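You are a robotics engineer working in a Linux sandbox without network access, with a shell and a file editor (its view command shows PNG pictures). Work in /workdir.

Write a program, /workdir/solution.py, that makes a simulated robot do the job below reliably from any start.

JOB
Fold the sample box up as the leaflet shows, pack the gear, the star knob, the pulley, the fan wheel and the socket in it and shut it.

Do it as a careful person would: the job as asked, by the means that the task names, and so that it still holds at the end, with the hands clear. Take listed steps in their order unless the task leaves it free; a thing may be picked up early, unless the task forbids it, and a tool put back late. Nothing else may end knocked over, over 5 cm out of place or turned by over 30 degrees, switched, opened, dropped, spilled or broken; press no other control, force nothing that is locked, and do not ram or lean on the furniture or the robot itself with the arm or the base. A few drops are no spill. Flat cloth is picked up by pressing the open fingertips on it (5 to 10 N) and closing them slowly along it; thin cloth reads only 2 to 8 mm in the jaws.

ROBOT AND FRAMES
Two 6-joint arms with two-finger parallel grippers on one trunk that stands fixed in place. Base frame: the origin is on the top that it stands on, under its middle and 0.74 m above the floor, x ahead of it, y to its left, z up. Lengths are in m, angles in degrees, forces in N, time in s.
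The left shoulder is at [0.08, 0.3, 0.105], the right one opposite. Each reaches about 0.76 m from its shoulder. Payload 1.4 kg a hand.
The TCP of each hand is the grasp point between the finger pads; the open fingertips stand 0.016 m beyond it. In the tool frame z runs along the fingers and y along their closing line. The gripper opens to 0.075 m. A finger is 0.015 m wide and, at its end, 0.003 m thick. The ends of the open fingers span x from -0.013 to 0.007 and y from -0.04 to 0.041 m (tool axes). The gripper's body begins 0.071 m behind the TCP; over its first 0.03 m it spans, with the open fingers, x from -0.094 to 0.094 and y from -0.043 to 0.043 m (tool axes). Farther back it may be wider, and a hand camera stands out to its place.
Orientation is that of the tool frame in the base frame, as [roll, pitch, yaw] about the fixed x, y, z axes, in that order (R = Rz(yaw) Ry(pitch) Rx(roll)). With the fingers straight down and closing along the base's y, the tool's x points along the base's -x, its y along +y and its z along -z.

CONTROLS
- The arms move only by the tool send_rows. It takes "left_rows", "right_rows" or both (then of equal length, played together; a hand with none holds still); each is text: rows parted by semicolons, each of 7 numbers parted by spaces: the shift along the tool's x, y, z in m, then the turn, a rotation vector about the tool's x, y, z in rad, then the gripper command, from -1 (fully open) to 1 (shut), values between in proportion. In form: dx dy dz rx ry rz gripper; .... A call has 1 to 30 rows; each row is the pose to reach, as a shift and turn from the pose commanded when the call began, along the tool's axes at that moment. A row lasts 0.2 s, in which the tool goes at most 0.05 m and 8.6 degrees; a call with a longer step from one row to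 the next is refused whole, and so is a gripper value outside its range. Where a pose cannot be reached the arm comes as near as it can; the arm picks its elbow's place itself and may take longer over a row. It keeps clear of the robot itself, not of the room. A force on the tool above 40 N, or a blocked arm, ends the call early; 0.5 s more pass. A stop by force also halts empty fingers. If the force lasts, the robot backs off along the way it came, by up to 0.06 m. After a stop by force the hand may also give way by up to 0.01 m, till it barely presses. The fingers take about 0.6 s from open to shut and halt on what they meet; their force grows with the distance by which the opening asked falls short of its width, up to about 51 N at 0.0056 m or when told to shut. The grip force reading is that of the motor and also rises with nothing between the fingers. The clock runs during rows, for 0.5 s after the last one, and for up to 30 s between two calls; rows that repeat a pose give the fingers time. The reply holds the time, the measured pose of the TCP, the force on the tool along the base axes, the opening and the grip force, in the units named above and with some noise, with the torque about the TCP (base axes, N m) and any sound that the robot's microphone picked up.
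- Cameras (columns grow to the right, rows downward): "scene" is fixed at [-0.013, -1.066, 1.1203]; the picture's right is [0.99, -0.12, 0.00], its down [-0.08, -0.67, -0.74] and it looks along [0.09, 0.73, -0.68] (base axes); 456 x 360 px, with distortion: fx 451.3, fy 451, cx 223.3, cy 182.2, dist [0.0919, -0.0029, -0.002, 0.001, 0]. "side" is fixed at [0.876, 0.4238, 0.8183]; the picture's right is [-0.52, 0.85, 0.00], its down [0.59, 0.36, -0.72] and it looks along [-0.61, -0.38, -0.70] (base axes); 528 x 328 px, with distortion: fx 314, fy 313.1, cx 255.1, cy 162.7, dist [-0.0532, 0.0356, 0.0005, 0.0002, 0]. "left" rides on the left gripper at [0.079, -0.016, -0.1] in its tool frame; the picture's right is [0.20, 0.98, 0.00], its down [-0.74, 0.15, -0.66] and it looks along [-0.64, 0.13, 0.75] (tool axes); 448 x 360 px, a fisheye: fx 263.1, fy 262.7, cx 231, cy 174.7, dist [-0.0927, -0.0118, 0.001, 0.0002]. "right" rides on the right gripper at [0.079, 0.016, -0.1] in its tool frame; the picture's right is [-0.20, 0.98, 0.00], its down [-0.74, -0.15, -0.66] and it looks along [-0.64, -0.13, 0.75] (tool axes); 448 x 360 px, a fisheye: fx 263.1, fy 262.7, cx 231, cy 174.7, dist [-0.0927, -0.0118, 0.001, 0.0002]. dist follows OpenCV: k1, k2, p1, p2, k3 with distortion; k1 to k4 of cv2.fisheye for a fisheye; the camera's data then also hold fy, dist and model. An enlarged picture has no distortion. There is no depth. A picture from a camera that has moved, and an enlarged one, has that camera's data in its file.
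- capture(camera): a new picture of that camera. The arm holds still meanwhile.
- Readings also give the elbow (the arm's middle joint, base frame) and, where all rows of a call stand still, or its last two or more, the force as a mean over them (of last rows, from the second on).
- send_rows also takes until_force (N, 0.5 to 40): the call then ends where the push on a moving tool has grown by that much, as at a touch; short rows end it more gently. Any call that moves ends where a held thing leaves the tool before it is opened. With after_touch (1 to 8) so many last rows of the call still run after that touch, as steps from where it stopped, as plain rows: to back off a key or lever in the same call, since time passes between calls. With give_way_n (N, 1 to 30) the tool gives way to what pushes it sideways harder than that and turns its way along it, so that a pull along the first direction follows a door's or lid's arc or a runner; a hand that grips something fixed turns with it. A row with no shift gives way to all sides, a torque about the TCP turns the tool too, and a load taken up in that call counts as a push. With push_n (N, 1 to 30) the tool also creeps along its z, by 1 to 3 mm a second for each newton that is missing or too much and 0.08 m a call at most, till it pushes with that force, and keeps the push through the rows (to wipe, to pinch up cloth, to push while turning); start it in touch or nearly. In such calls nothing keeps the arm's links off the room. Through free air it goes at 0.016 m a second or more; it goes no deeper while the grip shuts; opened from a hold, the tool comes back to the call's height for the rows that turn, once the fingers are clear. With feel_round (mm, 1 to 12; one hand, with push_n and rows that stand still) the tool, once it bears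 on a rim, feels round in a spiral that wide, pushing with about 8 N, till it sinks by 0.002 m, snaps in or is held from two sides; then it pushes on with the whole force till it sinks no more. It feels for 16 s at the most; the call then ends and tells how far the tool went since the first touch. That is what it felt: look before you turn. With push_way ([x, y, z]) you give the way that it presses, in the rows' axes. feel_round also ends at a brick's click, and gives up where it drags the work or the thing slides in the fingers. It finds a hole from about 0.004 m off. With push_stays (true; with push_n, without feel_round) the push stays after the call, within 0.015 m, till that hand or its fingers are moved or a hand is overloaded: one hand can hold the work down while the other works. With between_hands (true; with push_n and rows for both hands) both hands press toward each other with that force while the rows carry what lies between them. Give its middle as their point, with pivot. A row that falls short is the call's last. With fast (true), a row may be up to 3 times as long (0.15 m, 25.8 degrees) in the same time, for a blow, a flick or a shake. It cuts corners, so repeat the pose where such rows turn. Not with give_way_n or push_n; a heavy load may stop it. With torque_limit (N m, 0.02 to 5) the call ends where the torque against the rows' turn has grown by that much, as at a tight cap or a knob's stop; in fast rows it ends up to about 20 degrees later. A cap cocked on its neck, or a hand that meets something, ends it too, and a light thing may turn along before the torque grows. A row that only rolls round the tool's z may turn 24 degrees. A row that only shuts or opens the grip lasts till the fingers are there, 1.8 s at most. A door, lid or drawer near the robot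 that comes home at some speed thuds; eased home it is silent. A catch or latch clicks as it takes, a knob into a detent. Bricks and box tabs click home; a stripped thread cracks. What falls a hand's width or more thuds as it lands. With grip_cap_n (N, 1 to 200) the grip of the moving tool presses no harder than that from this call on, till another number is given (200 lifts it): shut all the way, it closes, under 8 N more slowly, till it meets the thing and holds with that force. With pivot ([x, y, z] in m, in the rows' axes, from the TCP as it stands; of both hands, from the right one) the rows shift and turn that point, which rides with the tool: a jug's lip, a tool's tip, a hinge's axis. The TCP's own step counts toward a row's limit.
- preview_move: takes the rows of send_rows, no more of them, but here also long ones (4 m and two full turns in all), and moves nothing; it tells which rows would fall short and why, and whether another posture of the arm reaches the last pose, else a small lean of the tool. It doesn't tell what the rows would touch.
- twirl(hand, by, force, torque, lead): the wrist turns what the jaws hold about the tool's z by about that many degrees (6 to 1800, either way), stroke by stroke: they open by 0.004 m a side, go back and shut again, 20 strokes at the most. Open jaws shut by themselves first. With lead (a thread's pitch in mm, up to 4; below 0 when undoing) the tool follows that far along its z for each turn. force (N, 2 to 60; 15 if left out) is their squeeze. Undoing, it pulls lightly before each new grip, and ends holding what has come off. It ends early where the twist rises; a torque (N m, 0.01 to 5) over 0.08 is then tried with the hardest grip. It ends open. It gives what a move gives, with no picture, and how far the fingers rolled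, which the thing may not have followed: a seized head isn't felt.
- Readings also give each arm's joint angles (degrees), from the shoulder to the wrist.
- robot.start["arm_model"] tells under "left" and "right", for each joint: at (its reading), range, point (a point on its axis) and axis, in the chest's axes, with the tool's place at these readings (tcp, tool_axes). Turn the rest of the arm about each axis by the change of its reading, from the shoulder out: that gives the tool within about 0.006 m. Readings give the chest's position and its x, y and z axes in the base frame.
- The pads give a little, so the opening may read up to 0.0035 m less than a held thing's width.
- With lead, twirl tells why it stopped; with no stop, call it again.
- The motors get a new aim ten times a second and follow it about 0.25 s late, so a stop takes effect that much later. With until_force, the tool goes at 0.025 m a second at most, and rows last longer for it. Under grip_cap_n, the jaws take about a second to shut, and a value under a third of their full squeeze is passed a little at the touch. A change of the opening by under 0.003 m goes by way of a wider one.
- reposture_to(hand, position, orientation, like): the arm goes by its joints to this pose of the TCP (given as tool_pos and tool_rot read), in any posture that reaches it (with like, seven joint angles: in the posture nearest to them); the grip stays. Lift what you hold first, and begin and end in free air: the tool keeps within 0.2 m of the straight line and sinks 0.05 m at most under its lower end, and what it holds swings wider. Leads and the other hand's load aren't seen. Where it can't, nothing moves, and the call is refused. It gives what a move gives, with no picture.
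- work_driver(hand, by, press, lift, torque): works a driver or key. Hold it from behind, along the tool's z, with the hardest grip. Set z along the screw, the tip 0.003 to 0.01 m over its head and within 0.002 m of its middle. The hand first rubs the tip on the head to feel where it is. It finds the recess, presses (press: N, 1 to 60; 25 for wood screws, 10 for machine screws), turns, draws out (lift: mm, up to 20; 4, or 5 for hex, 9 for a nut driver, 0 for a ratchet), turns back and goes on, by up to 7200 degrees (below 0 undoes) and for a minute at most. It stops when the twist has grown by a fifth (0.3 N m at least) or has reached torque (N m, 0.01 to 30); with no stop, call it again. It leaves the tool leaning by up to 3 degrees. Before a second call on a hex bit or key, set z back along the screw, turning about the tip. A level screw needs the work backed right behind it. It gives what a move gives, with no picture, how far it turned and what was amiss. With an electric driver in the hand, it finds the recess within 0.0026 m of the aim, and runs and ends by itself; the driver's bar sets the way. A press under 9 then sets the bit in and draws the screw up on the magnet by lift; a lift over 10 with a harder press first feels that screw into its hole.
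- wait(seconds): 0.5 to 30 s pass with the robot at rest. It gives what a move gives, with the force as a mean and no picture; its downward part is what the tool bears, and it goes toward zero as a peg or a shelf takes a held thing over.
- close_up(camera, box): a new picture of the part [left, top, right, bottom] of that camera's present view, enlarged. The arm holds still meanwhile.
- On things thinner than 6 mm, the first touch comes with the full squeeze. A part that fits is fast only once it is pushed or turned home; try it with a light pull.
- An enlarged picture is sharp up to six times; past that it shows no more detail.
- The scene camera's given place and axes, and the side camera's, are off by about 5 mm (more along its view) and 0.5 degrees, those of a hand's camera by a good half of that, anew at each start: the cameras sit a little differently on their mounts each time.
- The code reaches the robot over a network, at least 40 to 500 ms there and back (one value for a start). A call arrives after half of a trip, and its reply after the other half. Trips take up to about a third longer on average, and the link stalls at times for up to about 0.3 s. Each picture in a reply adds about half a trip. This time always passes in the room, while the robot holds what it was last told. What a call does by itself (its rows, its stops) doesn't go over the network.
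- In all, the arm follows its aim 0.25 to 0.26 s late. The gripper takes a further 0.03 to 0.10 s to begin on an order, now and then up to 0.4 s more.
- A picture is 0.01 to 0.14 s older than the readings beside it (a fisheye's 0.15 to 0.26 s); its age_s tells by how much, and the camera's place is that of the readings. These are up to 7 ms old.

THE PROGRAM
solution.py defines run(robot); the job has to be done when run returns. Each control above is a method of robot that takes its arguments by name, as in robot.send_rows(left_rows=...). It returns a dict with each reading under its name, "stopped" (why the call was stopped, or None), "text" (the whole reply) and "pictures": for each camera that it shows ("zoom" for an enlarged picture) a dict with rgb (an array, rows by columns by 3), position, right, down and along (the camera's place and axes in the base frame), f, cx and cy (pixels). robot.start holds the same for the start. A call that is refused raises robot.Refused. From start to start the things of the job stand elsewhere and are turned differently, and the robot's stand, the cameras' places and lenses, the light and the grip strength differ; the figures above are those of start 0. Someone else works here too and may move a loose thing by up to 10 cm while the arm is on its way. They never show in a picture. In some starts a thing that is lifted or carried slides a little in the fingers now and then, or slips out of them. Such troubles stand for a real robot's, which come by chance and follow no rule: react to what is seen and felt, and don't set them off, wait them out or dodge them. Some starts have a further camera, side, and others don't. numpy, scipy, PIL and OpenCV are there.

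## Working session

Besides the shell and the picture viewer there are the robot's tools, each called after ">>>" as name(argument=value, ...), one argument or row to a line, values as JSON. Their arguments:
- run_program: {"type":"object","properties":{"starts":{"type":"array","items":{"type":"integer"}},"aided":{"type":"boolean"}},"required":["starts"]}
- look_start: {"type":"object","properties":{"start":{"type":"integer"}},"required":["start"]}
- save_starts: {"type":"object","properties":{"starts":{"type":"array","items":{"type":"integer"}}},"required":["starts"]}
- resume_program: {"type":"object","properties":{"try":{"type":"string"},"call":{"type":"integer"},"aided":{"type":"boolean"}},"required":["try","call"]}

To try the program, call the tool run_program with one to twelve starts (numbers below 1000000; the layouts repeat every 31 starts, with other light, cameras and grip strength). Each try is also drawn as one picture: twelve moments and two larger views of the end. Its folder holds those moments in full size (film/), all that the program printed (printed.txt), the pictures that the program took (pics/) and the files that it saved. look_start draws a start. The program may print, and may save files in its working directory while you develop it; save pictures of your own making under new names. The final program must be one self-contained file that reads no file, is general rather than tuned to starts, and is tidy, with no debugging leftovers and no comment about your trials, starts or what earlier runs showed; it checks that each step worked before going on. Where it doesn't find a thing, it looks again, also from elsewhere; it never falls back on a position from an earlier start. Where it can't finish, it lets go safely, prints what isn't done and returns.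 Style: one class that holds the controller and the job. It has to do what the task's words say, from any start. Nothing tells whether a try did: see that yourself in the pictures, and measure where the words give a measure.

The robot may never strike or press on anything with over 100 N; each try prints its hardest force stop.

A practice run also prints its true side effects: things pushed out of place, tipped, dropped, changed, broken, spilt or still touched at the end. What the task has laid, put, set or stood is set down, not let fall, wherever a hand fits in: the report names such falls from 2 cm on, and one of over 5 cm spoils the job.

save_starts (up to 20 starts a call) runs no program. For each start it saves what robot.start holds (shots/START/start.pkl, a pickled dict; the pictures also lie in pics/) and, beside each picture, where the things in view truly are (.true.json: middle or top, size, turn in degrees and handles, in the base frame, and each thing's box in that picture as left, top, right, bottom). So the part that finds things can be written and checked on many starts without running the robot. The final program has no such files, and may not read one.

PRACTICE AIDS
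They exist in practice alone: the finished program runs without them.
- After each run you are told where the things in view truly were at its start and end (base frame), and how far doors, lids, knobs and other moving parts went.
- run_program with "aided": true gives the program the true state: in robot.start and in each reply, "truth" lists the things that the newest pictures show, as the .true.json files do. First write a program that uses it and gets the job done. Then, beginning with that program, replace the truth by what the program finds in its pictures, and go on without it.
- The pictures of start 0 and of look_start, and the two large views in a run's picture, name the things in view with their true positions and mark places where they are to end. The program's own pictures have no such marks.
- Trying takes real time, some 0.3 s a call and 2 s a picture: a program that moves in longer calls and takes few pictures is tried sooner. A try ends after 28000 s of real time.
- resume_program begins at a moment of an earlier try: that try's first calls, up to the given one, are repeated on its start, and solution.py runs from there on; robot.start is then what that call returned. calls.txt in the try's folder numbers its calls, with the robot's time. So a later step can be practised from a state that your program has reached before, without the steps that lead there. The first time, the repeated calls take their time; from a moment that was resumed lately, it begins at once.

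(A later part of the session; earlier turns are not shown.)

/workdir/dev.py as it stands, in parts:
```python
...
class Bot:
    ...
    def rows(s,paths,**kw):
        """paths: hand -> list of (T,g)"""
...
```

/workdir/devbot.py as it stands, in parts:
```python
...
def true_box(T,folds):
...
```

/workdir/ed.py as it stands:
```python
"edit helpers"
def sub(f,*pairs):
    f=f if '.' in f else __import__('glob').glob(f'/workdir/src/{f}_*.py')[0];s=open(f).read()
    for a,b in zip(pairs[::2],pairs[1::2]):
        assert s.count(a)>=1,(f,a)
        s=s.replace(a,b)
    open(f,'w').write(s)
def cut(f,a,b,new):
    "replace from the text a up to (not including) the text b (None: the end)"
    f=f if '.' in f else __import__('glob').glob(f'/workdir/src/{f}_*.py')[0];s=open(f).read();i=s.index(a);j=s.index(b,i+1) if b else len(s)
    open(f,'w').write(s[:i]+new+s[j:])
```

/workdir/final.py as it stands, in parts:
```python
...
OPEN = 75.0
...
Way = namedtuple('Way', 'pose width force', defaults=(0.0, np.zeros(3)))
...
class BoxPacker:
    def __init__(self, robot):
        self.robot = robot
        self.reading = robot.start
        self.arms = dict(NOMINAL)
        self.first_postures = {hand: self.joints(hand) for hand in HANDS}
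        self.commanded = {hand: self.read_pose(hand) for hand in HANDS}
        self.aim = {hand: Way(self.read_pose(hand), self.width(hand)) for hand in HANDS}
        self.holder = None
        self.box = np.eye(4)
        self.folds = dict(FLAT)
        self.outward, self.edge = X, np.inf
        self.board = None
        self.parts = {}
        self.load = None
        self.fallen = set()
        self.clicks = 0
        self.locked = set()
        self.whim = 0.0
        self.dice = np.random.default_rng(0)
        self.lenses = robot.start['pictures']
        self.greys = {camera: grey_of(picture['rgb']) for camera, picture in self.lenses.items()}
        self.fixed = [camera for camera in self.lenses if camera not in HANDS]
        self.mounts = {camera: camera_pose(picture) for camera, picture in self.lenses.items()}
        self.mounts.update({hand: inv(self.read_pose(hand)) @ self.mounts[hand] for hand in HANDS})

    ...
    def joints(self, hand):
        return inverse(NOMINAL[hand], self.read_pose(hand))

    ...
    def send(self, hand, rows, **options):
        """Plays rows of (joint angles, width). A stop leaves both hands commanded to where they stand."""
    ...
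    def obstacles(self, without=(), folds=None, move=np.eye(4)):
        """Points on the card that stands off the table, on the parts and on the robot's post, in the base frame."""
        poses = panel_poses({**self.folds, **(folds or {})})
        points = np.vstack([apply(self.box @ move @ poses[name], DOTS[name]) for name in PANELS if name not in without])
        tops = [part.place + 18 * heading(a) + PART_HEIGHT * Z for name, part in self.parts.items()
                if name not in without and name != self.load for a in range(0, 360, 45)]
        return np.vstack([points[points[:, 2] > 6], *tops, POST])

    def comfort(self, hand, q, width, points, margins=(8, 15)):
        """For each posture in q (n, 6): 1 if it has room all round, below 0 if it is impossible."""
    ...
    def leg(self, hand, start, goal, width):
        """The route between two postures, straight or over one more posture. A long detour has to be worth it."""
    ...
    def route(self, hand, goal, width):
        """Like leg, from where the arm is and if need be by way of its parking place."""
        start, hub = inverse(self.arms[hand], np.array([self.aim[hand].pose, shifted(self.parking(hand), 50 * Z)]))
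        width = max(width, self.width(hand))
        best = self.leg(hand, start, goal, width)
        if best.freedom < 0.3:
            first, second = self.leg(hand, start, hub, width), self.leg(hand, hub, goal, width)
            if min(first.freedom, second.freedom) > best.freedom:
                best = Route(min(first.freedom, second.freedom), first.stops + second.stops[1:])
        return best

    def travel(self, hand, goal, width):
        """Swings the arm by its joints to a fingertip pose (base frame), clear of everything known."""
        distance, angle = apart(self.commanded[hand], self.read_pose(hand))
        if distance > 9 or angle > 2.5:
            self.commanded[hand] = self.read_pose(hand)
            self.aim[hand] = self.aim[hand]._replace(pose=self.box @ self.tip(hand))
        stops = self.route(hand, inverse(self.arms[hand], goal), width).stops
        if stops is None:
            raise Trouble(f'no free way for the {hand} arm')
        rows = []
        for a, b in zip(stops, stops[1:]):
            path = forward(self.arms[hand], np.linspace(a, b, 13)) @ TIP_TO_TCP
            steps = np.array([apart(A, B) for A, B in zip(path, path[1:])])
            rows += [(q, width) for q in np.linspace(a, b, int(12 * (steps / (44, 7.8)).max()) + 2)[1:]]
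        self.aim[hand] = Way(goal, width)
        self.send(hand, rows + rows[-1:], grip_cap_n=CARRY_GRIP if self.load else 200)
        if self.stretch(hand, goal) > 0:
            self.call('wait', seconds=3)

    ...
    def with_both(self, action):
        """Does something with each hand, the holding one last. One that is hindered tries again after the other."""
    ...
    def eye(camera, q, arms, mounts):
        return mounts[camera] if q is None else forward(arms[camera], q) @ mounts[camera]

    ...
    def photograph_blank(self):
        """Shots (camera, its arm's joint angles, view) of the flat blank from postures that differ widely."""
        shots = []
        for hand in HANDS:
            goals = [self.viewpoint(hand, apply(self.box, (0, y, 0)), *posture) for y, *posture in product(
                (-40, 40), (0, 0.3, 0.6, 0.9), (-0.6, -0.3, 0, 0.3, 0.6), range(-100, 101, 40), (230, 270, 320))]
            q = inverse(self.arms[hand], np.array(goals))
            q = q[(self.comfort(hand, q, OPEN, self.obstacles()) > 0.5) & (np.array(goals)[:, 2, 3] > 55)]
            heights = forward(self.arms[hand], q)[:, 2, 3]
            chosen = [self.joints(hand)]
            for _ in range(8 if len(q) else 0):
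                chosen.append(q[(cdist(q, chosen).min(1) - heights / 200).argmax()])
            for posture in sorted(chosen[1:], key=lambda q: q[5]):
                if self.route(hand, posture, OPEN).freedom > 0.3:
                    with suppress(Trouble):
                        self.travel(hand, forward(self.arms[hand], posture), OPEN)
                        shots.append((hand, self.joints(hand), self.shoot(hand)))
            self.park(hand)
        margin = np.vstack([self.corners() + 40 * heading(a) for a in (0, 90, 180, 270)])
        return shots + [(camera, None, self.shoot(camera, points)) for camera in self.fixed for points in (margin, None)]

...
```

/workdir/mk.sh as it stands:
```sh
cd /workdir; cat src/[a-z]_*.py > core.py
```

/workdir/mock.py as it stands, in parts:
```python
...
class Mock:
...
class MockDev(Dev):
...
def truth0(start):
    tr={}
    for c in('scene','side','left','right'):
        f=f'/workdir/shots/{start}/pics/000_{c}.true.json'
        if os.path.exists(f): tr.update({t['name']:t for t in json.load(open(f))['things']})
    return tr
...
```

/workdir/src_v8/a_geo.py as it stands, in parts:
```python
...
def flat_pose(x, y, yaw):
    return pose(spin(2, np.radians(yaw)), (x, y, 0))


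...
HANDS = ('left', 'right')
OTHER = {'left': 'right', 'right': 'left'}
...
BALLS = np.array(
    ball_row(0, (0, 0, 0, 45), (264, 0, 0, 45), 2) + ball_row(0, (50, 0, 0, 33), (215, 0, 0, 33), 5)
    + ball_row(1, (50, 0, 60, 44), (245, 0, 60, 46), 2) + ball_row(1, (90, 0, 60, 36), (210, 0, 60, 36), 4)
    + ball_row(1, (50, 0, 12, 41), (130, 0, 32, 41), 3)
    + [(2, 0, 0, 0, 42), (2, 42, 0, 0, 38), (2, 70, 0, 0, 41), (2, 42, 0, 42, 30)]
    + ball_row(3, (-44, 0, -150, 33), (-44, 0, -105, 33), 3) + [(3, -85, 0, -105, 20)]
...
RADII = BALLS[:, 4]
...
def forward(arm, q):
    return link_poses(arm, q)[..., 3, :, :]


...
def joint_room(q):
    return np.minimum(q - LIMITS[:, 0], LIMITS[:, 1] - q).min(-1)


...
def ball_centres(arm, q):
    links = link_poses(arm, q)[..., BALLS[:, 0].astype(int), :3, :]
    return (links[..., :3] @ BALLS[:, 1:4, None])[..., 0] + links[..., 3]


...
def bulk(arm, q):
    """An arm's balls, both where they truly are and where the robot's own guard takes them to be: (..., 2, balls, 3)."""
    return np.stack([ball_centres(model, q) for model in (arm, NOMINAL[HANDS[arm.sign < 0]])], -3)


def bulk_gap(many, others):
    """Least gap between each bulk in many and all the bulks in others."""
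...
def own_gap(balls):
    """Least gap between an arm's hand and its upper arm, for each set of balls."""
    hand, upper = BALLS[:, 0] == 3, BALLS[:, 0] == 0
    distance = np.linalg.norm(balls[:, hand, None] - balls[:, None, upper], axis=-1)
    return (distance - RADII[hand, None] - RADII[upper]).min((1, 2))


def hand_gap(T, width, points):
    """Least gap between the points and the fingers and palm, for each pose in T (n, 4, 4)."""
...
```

View /tmp/inside.png

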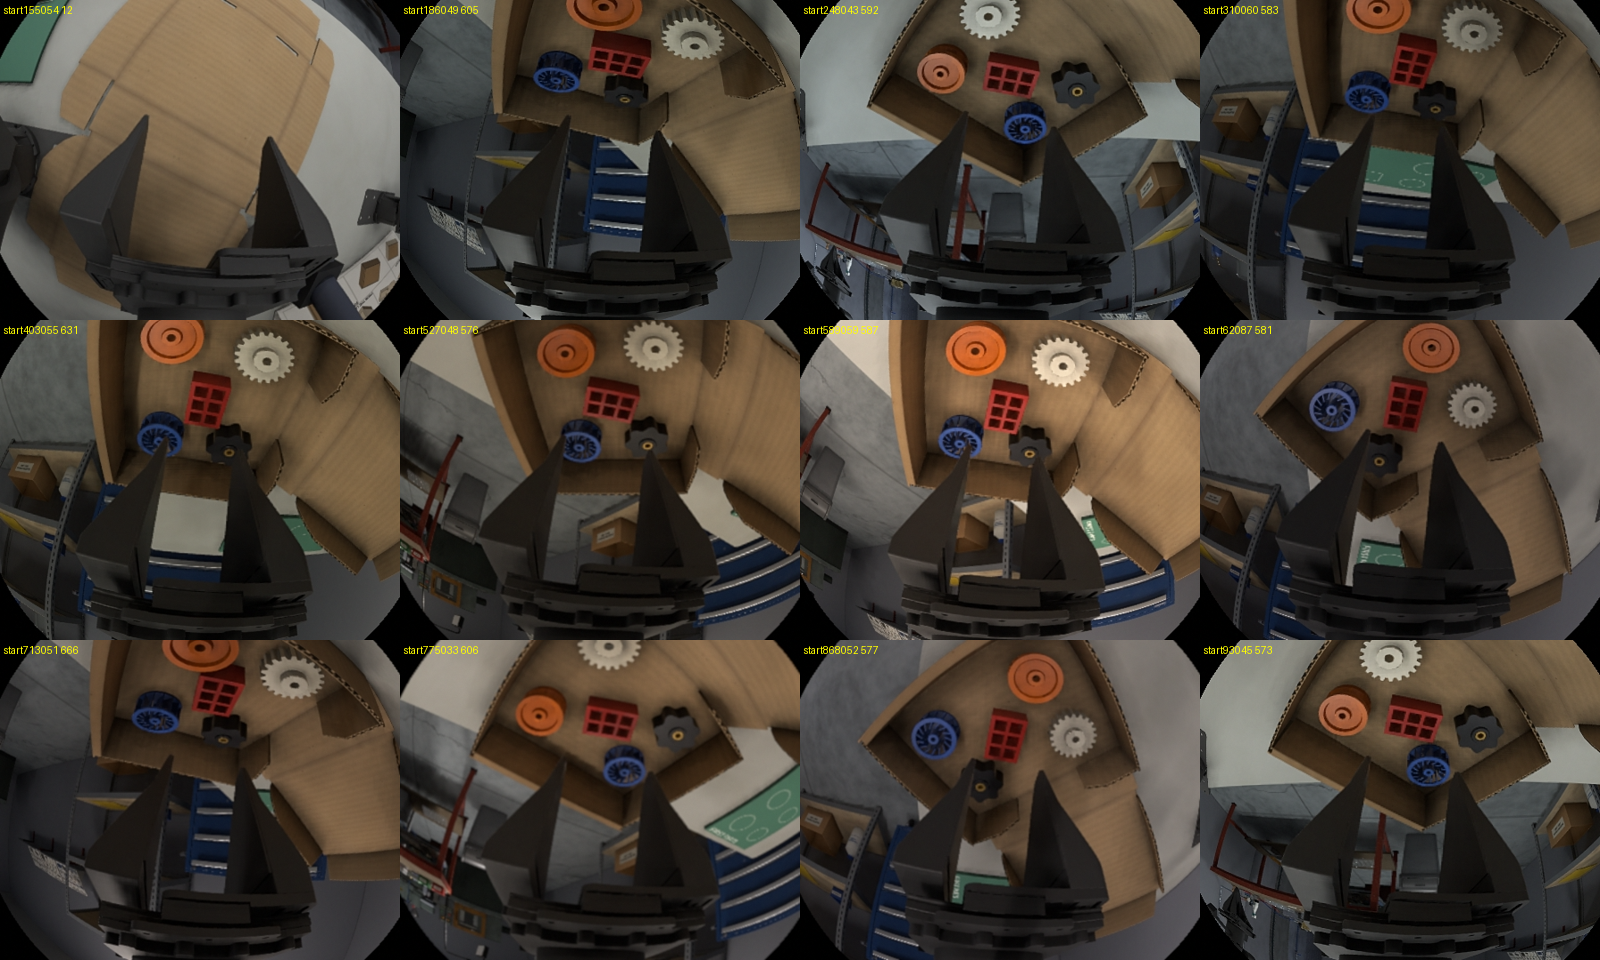

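View /tmp/shut.png

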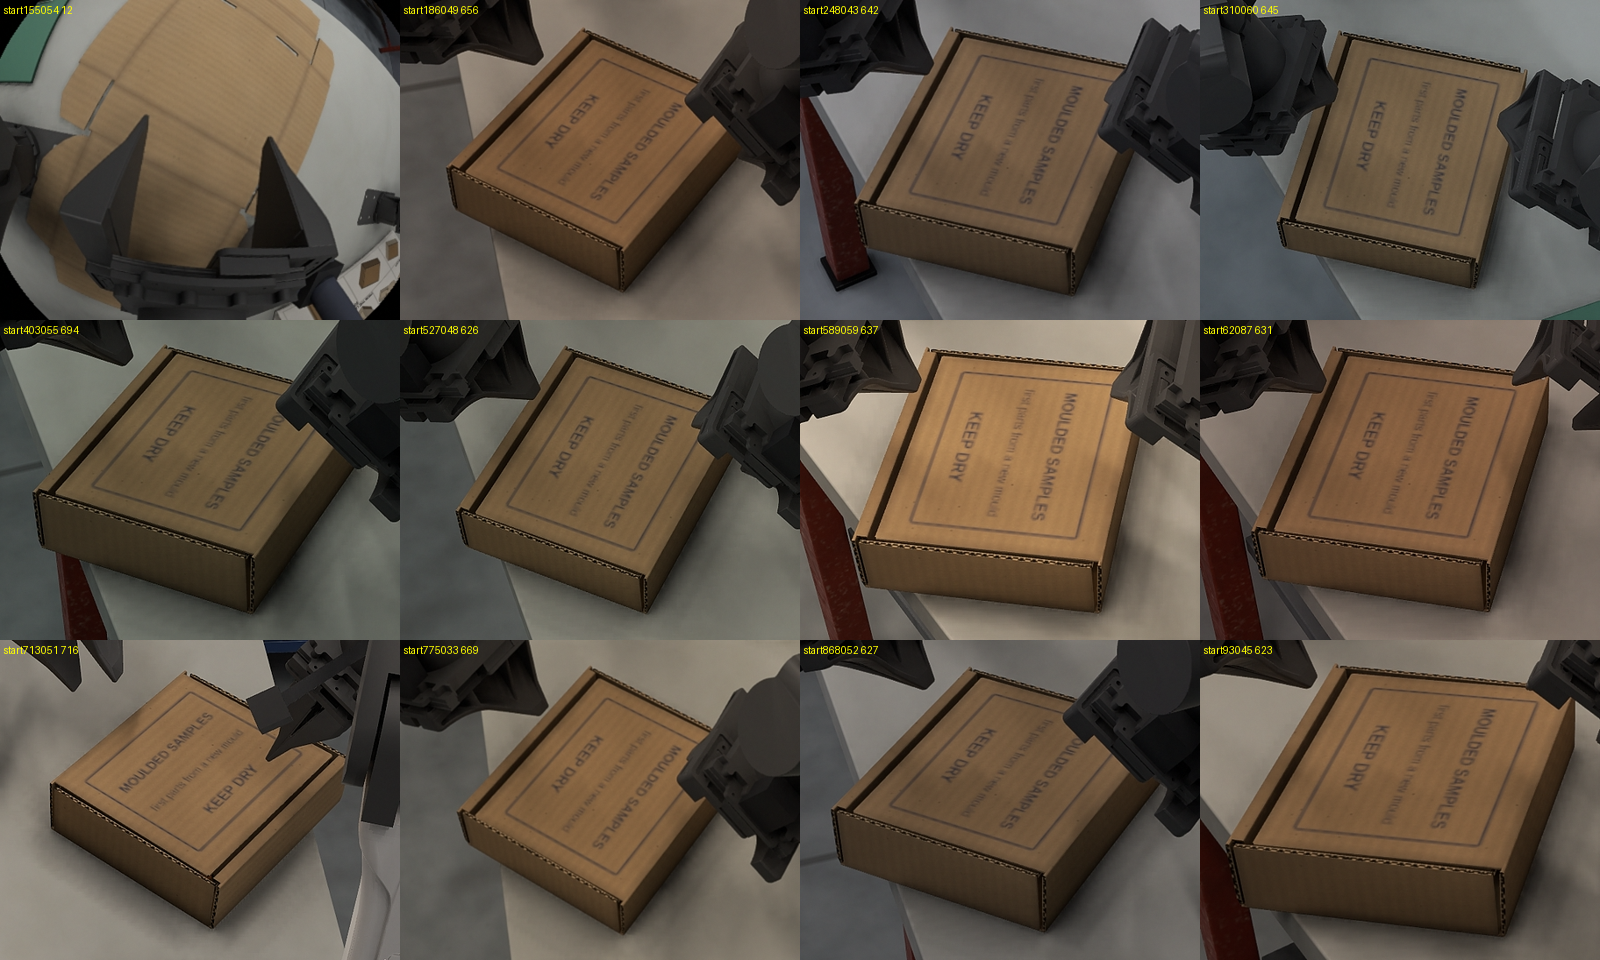

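```bash
cd /workdir && cat > t82.py <<'E'
from mock import *
MockDev.note=lambda *a,**k:None
def parts(b,hand,q,width):
    balls=ball_centres(b.arms[hand],q);low=balls[...,2]-RADII;H=forward(b.arms[hand],q);pts=b.obstacles()
    o=b.bulk(OTHER[hand])
    return {k:np.round(v[0],2) for k,v in dict(tip=H[:,:3,3],room=(joint_room(q)-.03)/.15,post=(np.hypot(balls[...,0],balls[...,1])-RADII-np.where(low<145,55,30)).min(1),hpost=np.hypot(H[:,0,3],H[:,1,3])-width/2-65,table=low[:,BALLS[:,0]>0].min(1),own=own_gap(balls)-28,fing=hand_gap(H,width,pts),arm=(cdist(balls.reshape(-1,3),pts).min(1).reshape(len(q),-1)-RADII).min(1),other=bulk_gap(bulk(b.arms[hand],q),o)).items()}
for st in map(int,sys.argv[1:]):
    m=Mock(st);b=MockDev(m);b.with_both(b.park)
    b.box=true_box(truth0(st),b.folds)[0]
    rng=np.random.default_rng(st);b.box=b.box@flat_pose(*rng.normal(0,4,2),rng.normal(0,1))
    old=b.route
    def route(hand,goal,width):
        r=old(hand,goal,width)
        if r.freedom<.6: print(st,hand,np.degrees(b.joints(hand)).round(),'->',np.degrees(goal).round(),'%.2f'%r.freedom,parts(b,hand,goal[None],75))
        return r
    b.route=route
    try: S=b.photograph_blank();print([sum(s[0]==h for s in S) for h in HANDS])
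    except Trouble as e: print(e)
E
python3 t82.py 155054 0 7 15 20 11 | sed 's/np.float64//g'; grep -n "POST\|FOOT =" src/a_geo.py
```

```text
155054 left [17.0 -13.0 129 56 50 -44] -> [128 -11.0 139 68 128 -38] 0.34 {'tip': array([96, 130, 77]), 'room': (2.13), 'post': (28.98), 'hpost': (59.59), 'table': (67.59), 'own': (18.85), 'fing': (21.22), 'arm': (43.25), 'other': (363.29)}
155054 left [17.0 -13.0 129 56 50 -44] -> [128 -11.0 139 68 128 -38] 0.34 {'tip': array([96, 130, 77]), 'room': (2.13), 'post': (28.98), 'hpost': (59.59), 'table': (67.59), 'own': (18.85), 'fing': (21.22), 'arm': (43.25), 'other': (363.29)}
155054 left [128 -11.0 139 68 128 -38] -> [78 22 92 81 117 10.0] 0.21 {'tip': array([189, 57, 85]), 'room': (0.6), 'post': (52.2), 'hpost': (94.57), 'table': (110.15), 'own': (58.62), 'fing': (40.89), 'arm': (58.39), 'other': (137.84)}
155054 left [128 -11.0 139 68 128 -38] -> [18.0 18.0 101 80 65 62] 0.00 {'tip': array([267, 114, 86]), 'room': (0.78), 'post': (204.27), 'hpost': (187.97), 'table': (96.98), 'own': (133.76), 'fing': (160.96), 'arm': (218.94), 'other': (395.49)}
155054 left [128 -11.0 139 68 128 -38] -> [12.0 -27 142 50 59 69] 0.00 {'tip': array([216, 136, 83]), 'room': (1.09), 'post': (157.38), 'hpost': (152.77), 'table': (92.41), 'own': (54.56), 'fing': (157.95), 'arm': (160.64), 'other': (400.91)}
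155054 left [128 -11.0 139 68 128 -38] -> [109 -28 138 71 130 98] 0.00 {'tip': array([90, 130, 73]), 'room': (0.92), 'post': (26.42), 'hpost': (55.67), 'table': (89.39), 'own': (17.28), 'fing': (41.36), 'arm': (28.9), 'other': (322.29)}
155054 left [128 -11.0 139 68 128 -38] -> [61 0.0 107 76 106 110] 0.00 {'tip': array([205, 65, 93]), 'room': (0.79), 'post': (75.05), 'hpost': (112.41), 'table': (156.71), 'own': (130.28), 'fing': (101.94), 'arm': (80.9), 'other': (241.74)}
155054 left [128 -11.0 139 68 128 -38] -> [-15.0 -8.0 105 63 90 -0.0] 0.00 {'tip': array([330, 372, 140]), 'room': (2.72), 'post': (215.32), 'hpost': (395.43), 'table': (202.72), 'own': (74.33), 'fing': (302.08), 'arm': (229.87), 'other': (491.98)}
[3, 8]
0 left [72 28 73 81 107 67] -> [133 -21 131 77 137 74] 0.33 {'tip': array([43, 128, 99]), 'room': (1.09), 'post': (42.14), 'hpost': (32.21), 'table': (104.1), 'own': (13.03), 'fing': (27.77), 'arm': (44.47), 'other': (347.8)}
0 left [72 28 73 81 107 67] -> [133 -21 131 77 137 74] 0.33 {'tip': array([43, 128, 99]), 'room': (1.09), 'post': (42.14), 'hpost': (32.21), 'table': (104.1), 'own': (13.03), 'fing': (27.77), 'arm': (44.47), 'other': (347.8)}
0 left [133 -21 131 77 137 74] -> [36 -19.0 147 19.0 60 87] 0.16 {'tip': array([205, 31, 73]), 'room': (2.05), 'post': (99.05), 'hpost': (105.34), 'table': (66.47), 'own': (103.36), 'fing': (103.56), 'arm': (101.45), 'other': (327.62)}
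0 left [133 -21 131 77 137 74] -> [-15.0 -8.0 105 63 90 -0.0] 0.28 {'tip': array([330, 372, 140]), 'room': (2.72), 'post': (215.32), 'hpost': (395.43), 'table': (202.72), 'own': (74.33), 'fing': (302.08), 'arm': (229.87), 'other': (491.98)}
0 right [30 -9.0 143 31 45 75] -> [118 -22 131 73 137 109] 0.44 {'tip': array([70, -94, 98]), 'room': (0.9), 'post': (31.71), 'hpost': (14.78), 'table': (99.44), 'own': (50.85), 'fing': (20.82), 'arm': (40.36), 'other': (326.77)}
0 right [30 -9.0 143 31 45 75] -> [118 -22 131 73 137 109] 0.44 {'tip': array([70, -94, 98]), 'room': (0.9), 'post': (31.71), 'hpost': (14.78), 'table': (99.44), 'own': (50.85), 'fing': (20.82), 'arm': (40.36), 'other': (326.77)}
0 right [118 -22 131 73 137 109] -> [-55 -8.0 105 63 90 -0.0] 0.30 {'tip': array([221, -529, 140]), 'room': (2.72), 'post': (215.68), 'hpost': (470.99), 'table': (202.72), 'own': (74.33), 'fing': (439.49), 'arm': (226.95), 'other': (491.98)}
[7, 8]
7 left [56 20 83 79 73 -68] -> [127 -15.0 147 52 137 -49] 0.11 {'tip': array([104, 100, 69]), 'room': (2.48), 'post': (19.4), 'hpost': (42.1), 'table': (46.31), 'own': (31.05), 'fing': (12.75), 'arm': (35.47), 'other': (353.88)}
7 left [30 -26 151 24 57 82] -> [123 -30 140 70 137 105] 0.43 {'tip': array([65, 117, 79]), 'room': (0.69), 'post': (48.8), 'hpost': (31.63), 'table': (80.56), 'own': (18.58), 'fing': (41.99), 'arm': (71.16), 'other': (359.67)}
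7 left [30 -26 151 24 57 82] -> [123 -30 140 70 137 105] 0.43 {'tip': array([65, 117, 79]), 'room': (0.69), 'post': (48.8), 'hpost': (31.63), 'table': (80.56), 'own': (18.58), 'fing': (41.99), 'arm': (71.16), 'other': (359.67)}
[7, 8]
15 left [48 20 85 78 73 -68] -> [119 -15.0 147 54 137 -46] 0.02 {'tip': array([135, 116, 69]), 'room': (2.47), 'post': (13.21), 'hpost': (75.76), 'table': (46.31), 'own': (25.51), 'fing': (10.06), 'arm': (32.24), 'other': (343.52)}
[7, 8]
20 left [44 18.0 87 78 73 -68] -> [120 -15.0 147 54 137 -46] 0.22 {'tip': array([131, 115, 69]), 'room': (2.47), 'post': (15.79), 'hpost': (72.2), 'table': (46.31), 'own': (25.13), 'fing': (11.62), 'arm': (31.92), 'other': (345.32)}
20 left [17.0 -28 152 27 56 80] -> [117 -30 140 73 137 109] 0.56 {'tip': array([90, 126, 79]), 'room': (0.68), 'post': (51.05), 'hpost': (52.47), 'table': (80.56), 'own': (13.45), 'fing': (38.85), 'arm': (54.36), 'other': (348.1)}
20 left [17.0 -28 152 27 56 80] -> [117 -30 140 73 137 109] 0.56 {'tip': array([90, 126, 79]), 'room': (0.68), 'post': (51.05), 'hpost': (52.47), 'table': (80.56), 'own': (13.45), 'fing': (38.85), 'arm': (54.36), 'other': (348.1)}
[7, 8]
11 left [49 17.0 87 78 73 -68] -> [123 -15.0 147 57 137 -42] 0.44 {'tip': array([127, 123, 69]), 'room': (2.47), 'post': (22.64), 'hpost': (74.53), 'table': (46.31), 'own': (17.51), 'fing': (16.13), 'arm': (37.95), 'other': (353.25)}
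11 left [49 17.0 87 78 73 -68] -> [123 -15.0 147 57 137 -42] 0.44 {'tip': array([127, 123, 69]), 'room': (2.47), 'post': (22.64), 'hpost': (74.53), 'table': (46.31), 'own': (17.51), 'fing': (16.13), 'arm': (37.95), 'other': (353.25)}
11 left [123 -15.0 147 57 137 -42] -> [24 -17.0 137 35 48 -32] 0.33 {'tip': array([238, 104, 64]), 'room': (2.28), 'post': (188.3), 'hpost': (157.12), 'table': (68.83), 'own': (40.98), 'fing': (142.16), 'arm': (203.69), 'other': (398.52)}
11 left [123 -15.0 147 57 137 -42] -> [24 -17.0 137 35 48 -32] 0.33 {'tip': array([238, 104, 64]), 'room': (2.28), 'post': (188.3), 'hpost': (157.12), 'table': (68.83), 'own': (40.98), 'fing': (142.16), 'arm': (203.69), 'other': (398.52)}
[8, 8]
130:FOOT = {hand: np.array([60.0, 300.0 * sign, 0.0]) for hand, sign in SIGN.items()}
157:POST = np.array([(42 if z < 110 else 28) * heading(a) + z * Z for a in range(-90, 91, 60) for z in range(10, 300, 32)])
```

```bash
cd /workdir && python3 - <<'E'
from ed import *
sub('d',"q = q[(self.comfort(hand, q, OPEN, self.obstacles()) > 0.5) & (np.array(goals)[:, 2, 3] > 55)]",
 "q = q[(self.comfort(hand, q, OPEN, self.obstacles(), (100, 110)) > 0.5) & (np.array(goals)[:, 2, 3] > 55)]")
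sub('c',"        self.holder = None\n        self.box = np.eye(4)","        self.trail = {hand: () for hand in HANDS}\n        self.holder = None\n        self.box = np.eye(4)",
'''if need be by way of its parking place."""
        start, hub = inverse''','''if need be by way of its parking place or back the way it came."""
        start, parked = inverse''',
'''        if best.freedom < 0.3:
            first, second = self.leg(hand, start, hub, width), self.leg(hand, hub, goal, width)
''','''        for hub in (parked, *self.trail[hand]):
            if best.freedom >= 0.3:
                break
            first, second = self.leg(hand, start, hub, width), self.leg(hand, hub, goal, width)
''',
"        self.aim[hand] = Way(goal, width)\n        self.send(hand, rows + rows[-1:], grip","        self.aim[hand], self.trail[hand] = Way(goal, width), stops[-2:-4:-1]\n        self.send(hand, rows + rows[-1:], grip")
E
sh mk.sh
cat > t81.py <<'E'
from mock import *
MockDev.note=lambda *a,**k:None
for st in map(int,sys.argv[1:]):
  out=[]
  for seed in range(5):
    m=Mock(st);b=MockDev(m);b.with_both(b.park)
    b.box=true_box(truth0(st),b.folds)[0]
    rng=np.random.default_rng(st+1000*seed);b.box=b.box@flat_pose(*rng.normal(0,4+seed,2),rng.normal(0,1))
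    b.with_both(b.park)
    log=[];old=b.route
    def route(hand,goal,width):
        r=old(hand,goal,width);log.append(round(float(r.freedom),2));return r
    b.route=route
    try: S=b.photograph_blank();n=[sum(s[0]==h for s in S) for h in HANDS];sp=[np.degrees(np.ptp([s[1] for s in S if s[0]==h],axis=0)).round().astype(int).tolist() for h in HANDS]
    except Trouble as e: n='TROUBLE '+str(e)
    out.append((n,min(log)))
  print(st,out,sp,flush=True)
E
(OMP_NUM_THREADS=1 timeout 500 python3 t81.py $(seq 0 15) > /tmp/a.txt 2>&1 &  OMP_NUM_THREADS=1 timeout 500 python3 t81.py $(seq 16 30) 155054 713051 > /tmp/b.txt 2>&1; wait); cat /tmp/a.txt /tmp/b.txt
```

```text
0 [([8, 8], 0.76), ([8, 8], 0.77), ([8, 8], 0.81), ([8, 8], 0.75), ([8, 8], 0.76)] [[63, 57, 77, 64, 64, 201], [49, 50, 66, 47, 68, 216]]
1 [([8, 8], 0.86), ([8, 8], 0.86), ([8, 8], 0.77), ([8, 8], 0.86), ([8, 8], 0.86)] [[68, 61, 78, 63, 69, 219], [64, 60, 79, 64, 70, 214]]
2 [([8, 8], 0.75), ([8, 8], 0.74), ([8, 8], 0.74), ([8, 8], 0.75), ([8, 8], 0.76)] [[53, 52, 67, 55, 66, 214], [36, 51, 69, 61, 55, 218]]
3 [([8, 8], 0.89), ([8, 8], 0.81), ([8, 8], 0.81), ([8, 8], 0.81), ([8, 8], 0.75)] [[55, 53, 65, 49, 66, 216], [46, 46, 67, 62, 62, 213]]
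4 [([8, 8], 0.84), ([8, 8], 0.85), ([8, 8], 0.81), ([8, 8], 0.75), ([8, 8], 0.83)] [[64, 46, 61, 58, 72, 209], [50, 52, 74, 57, 76, 224]]
5 [([8, 8], 0.79), ([8, 8], 0.89), ([8, 8], 0.81), ([8, 8], 0.74), ([8, 8], 0.76)] [[62, 52, 72, 57, 72, 210], [53, 53, 74, 56, 76, 204]]
6 [([8, 8], 0.8), ([8, 8], 0.84), ([8, 8], 0.84), ([8, 8], 0.78), ([8, 8], 0.75)] [[73, 52, 71, 55, 74, 203], [55, 48, 76, 69, 77, 206]]
7 [([8, 8], 0.96), ([8, 8], 1.0), ([8, 8], 0.88), ([8, 8], 0.89), ([8, 8], 0.93)] [[50, 52, 69, 54, 57, 218], [67, 56, 78, 55, 64, 215]]
8 [([8, 8], 0.75), ([8, 8], 0.77), ([8, 8], 0.77), ([8, 8], 0.86), ([8, 8], 0.92)] [[70, 52, 70, 54, 73, 212], [49, 54, 74, 57, 75, 224]]
9 [([8, 8], 0.79), ([8, 8], 0.72), ([8, 8], 0.77), ([8, 8], 0.84), ([8, 8], 0.82)] [[64, 56, 73, 60, 66, 209], [56, 56, 78, 63, 67, 201]]
10 [([8, 8], 0.74), ([8, 8], 0.77), ([8, 8], 0.85), ([8, 8], 0.76), ([8, 8], 0.78)] [[66, 52, 69, 55, 73, 204], [48, 57, 78, 67, 64, 217]]
11 [([8, 8], 0.8), ([8, 8], 0.79), ([8, 8], 0.78), ([8, 8], 0.76), ([8, 8], 0.75)] [[53, 52, 69, 57, 65, 213], [42, 61, 80, 65, 54, 219]]
12 [([8, 8], 1.0), ([8, 8], 1.0), ([8, 8], 0.83), ([8, 8], 0.75), ([8, 8], 0.76)] [[71, 60, 83, 65, 69, 214], [59, 59, 78, 62, 67, 214]]
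13 [([8, 8], 0.74), ([8, 8], 0.76), ([8, 8], 0.76), ([8, 8], 0.74), ([8, 8], 0.76)] [[55, 47, 59, 53, 66, 214], [44, 52, 73, 67, 61, 218]]
14 [([8, 8], 0.76), ([8, 8], 0.76), ([8, 8], 0.8), ([8, 8], 0.78), ([8, 8], 0.79)] [[68, 57, 58, 46, 71, 209], [48, 53, 75, 59, 75, 223]]
15 [([8, 8], 0.75), ([8, 8], 0.75), ([8, 8], 0.76), ([8, 8], 0.78), ([8, 8], 0.76)] [[54, 52, 67, 55, 66, 214], [53, 55, 72, 65, 64, 214]]
16 [([8, 8], 0.81), ([8, 8], 0.81), ([8, 8], 0.92), ([8, 8], 0.88), ([8, 8], 0.9)] [[59, 61, 79, 64, 66, 211], [56, 56, 68, 57, 61, 215]]
17 [([8, 8], 0.75), ([8, 8], 0.83), ([8, 8], 0.85), ([8, 8], 0.77), ([8, 8], 0.76)] [[68, 52, 68, 53, 74, 214], [48, 54, 77, 59, 75, 223]]
18 [([8, 8], 0.78), ([8, 8], 0.97), ([8, 8], 0.97), ([8, 8], 0.75), ([8, 8], 0.74)] [[54, 56, 73, 61, 57, 209], [69, 56, 78, 66, 71, 213]]
19 [([8, 8], 0.83), ([8, 8], 0.86), ([8, 8], 0.76), ([8, 8], 0.91), ([8, 8], 0.84)] [[88, 51, 68, 56, 84, 218], [53, 48, 74, 62, 79, 204]]
20 [([8, 8], 0.8), ([8, 8], 0.77), ([8, 8], 0.78), ([8, 8], 0.84), ([8, 8], 0.83)] [[66, 56, 67, 48, 70, 207], [46, 48, 66, 55, 58, 209]]
21 [([8, 8], 0.75), ([8, 8], 0.76), ([8, 8], 0.76), ([8, 8], 0.89), ([8, 8], 0.74)] [[65, 52, 70, 55, 72, 203], [46, 51, 74, 68, 61, 218]]
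22 [([8, 8], 0.99), ([8, 8], 0.77), ([8, 8], 0.78), ([8, 8], 0.77), ([8, 8], 0.98)] [[55, 52, 71, 59, 63, 211], [59, 58, 74, 63, 63, 209]]
23 [([8, 8], 0.78), ([8, 8], 0.79), ([8, 8], 0.84), ([8, 8], 0.78), ([8, 8], 0.3)] [[126, 46, 48, 30, 67, 217], [43, 48, 65, 55, 62, 213]]
24 [([8, 8], 0.85), ([8, 8], 0.75), ([8, 8], 0.91), ([8, 8], 0.86), ([8, 8], 0.83)] [[53, 57, 69, 54, 62, 215], [58, 60, 78, 63, 65, 215]]
25 [([8, 8], 0.66), ([8, 8], 0.78), ([8, 8], 0.78), ([8, 8], 0.67), ([8, 8], 0.8)] [[93, 59, 65, 57, 85, 219], [50, 52, 81, 64, 76, 220]]
26 [([8, 8], 0.78), ([8, 8], 0.87), ([8, 8], 0.79), ([8, 8], 0.8), ([8, 8], 0.77)] [[65, 52, 70, 55, 73, 204], [42, 55, 75, 67, 61, 217]]
27 [([8, 8], 0.89), ([8, 8], 1.0), ([8, 8], 0.93), ([8, 8], 0.89), ([8, 8], 0.84)] [[62, 56, 73, 59, 66, 210], [46, 57, 72, 54, 67, 215]]
28 [([8, 8], 0.83), ([8, 8], 0.79), ([8, 8], 0.84), ([8, 8], 0.77), ([8, 8], 0.78)] [[74, 60, 76, 63, 83, 201], [47, 40, 65, 55, 74, 223]]
29 [([8, 8], 0.8), ([8, 8], 0.8), ([8, 8], 0.78), ([8, 8], 0.96), ([8, 8], 0.83)] [[59, 56, 77, 64, 64, 201], [63, 51, 65, 49, 67, 216]]
30 [([8, 8], 0.75), ([8, 8], 0.76), ([8, 8], 0.76), ([8, 8], 0.78), ([8, 8], 0.77)] [[35, 45, 69, 60, 71, 213], [108, 51, 49, 30, 94, 204]]
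155054 [([8, 8], 1.0), ([8, 8], 0.99), ([8, 8], 0.65), ([8, 8], 0.81), ([8, 8], 0.77)] [[75, 46, 49, 33, 68, 217], [37, 44, 66, 65, 44, 206]]
713051 [([8, 8], 0.82), ([8, 8], 0.79), ([8, 8], 0.71), ([8, 8], 0.77), ([8, 8], 0.81)] [[69, 52, 67, 51, 74, 206], [46, 48, 66, 54, 58, 209]]
```

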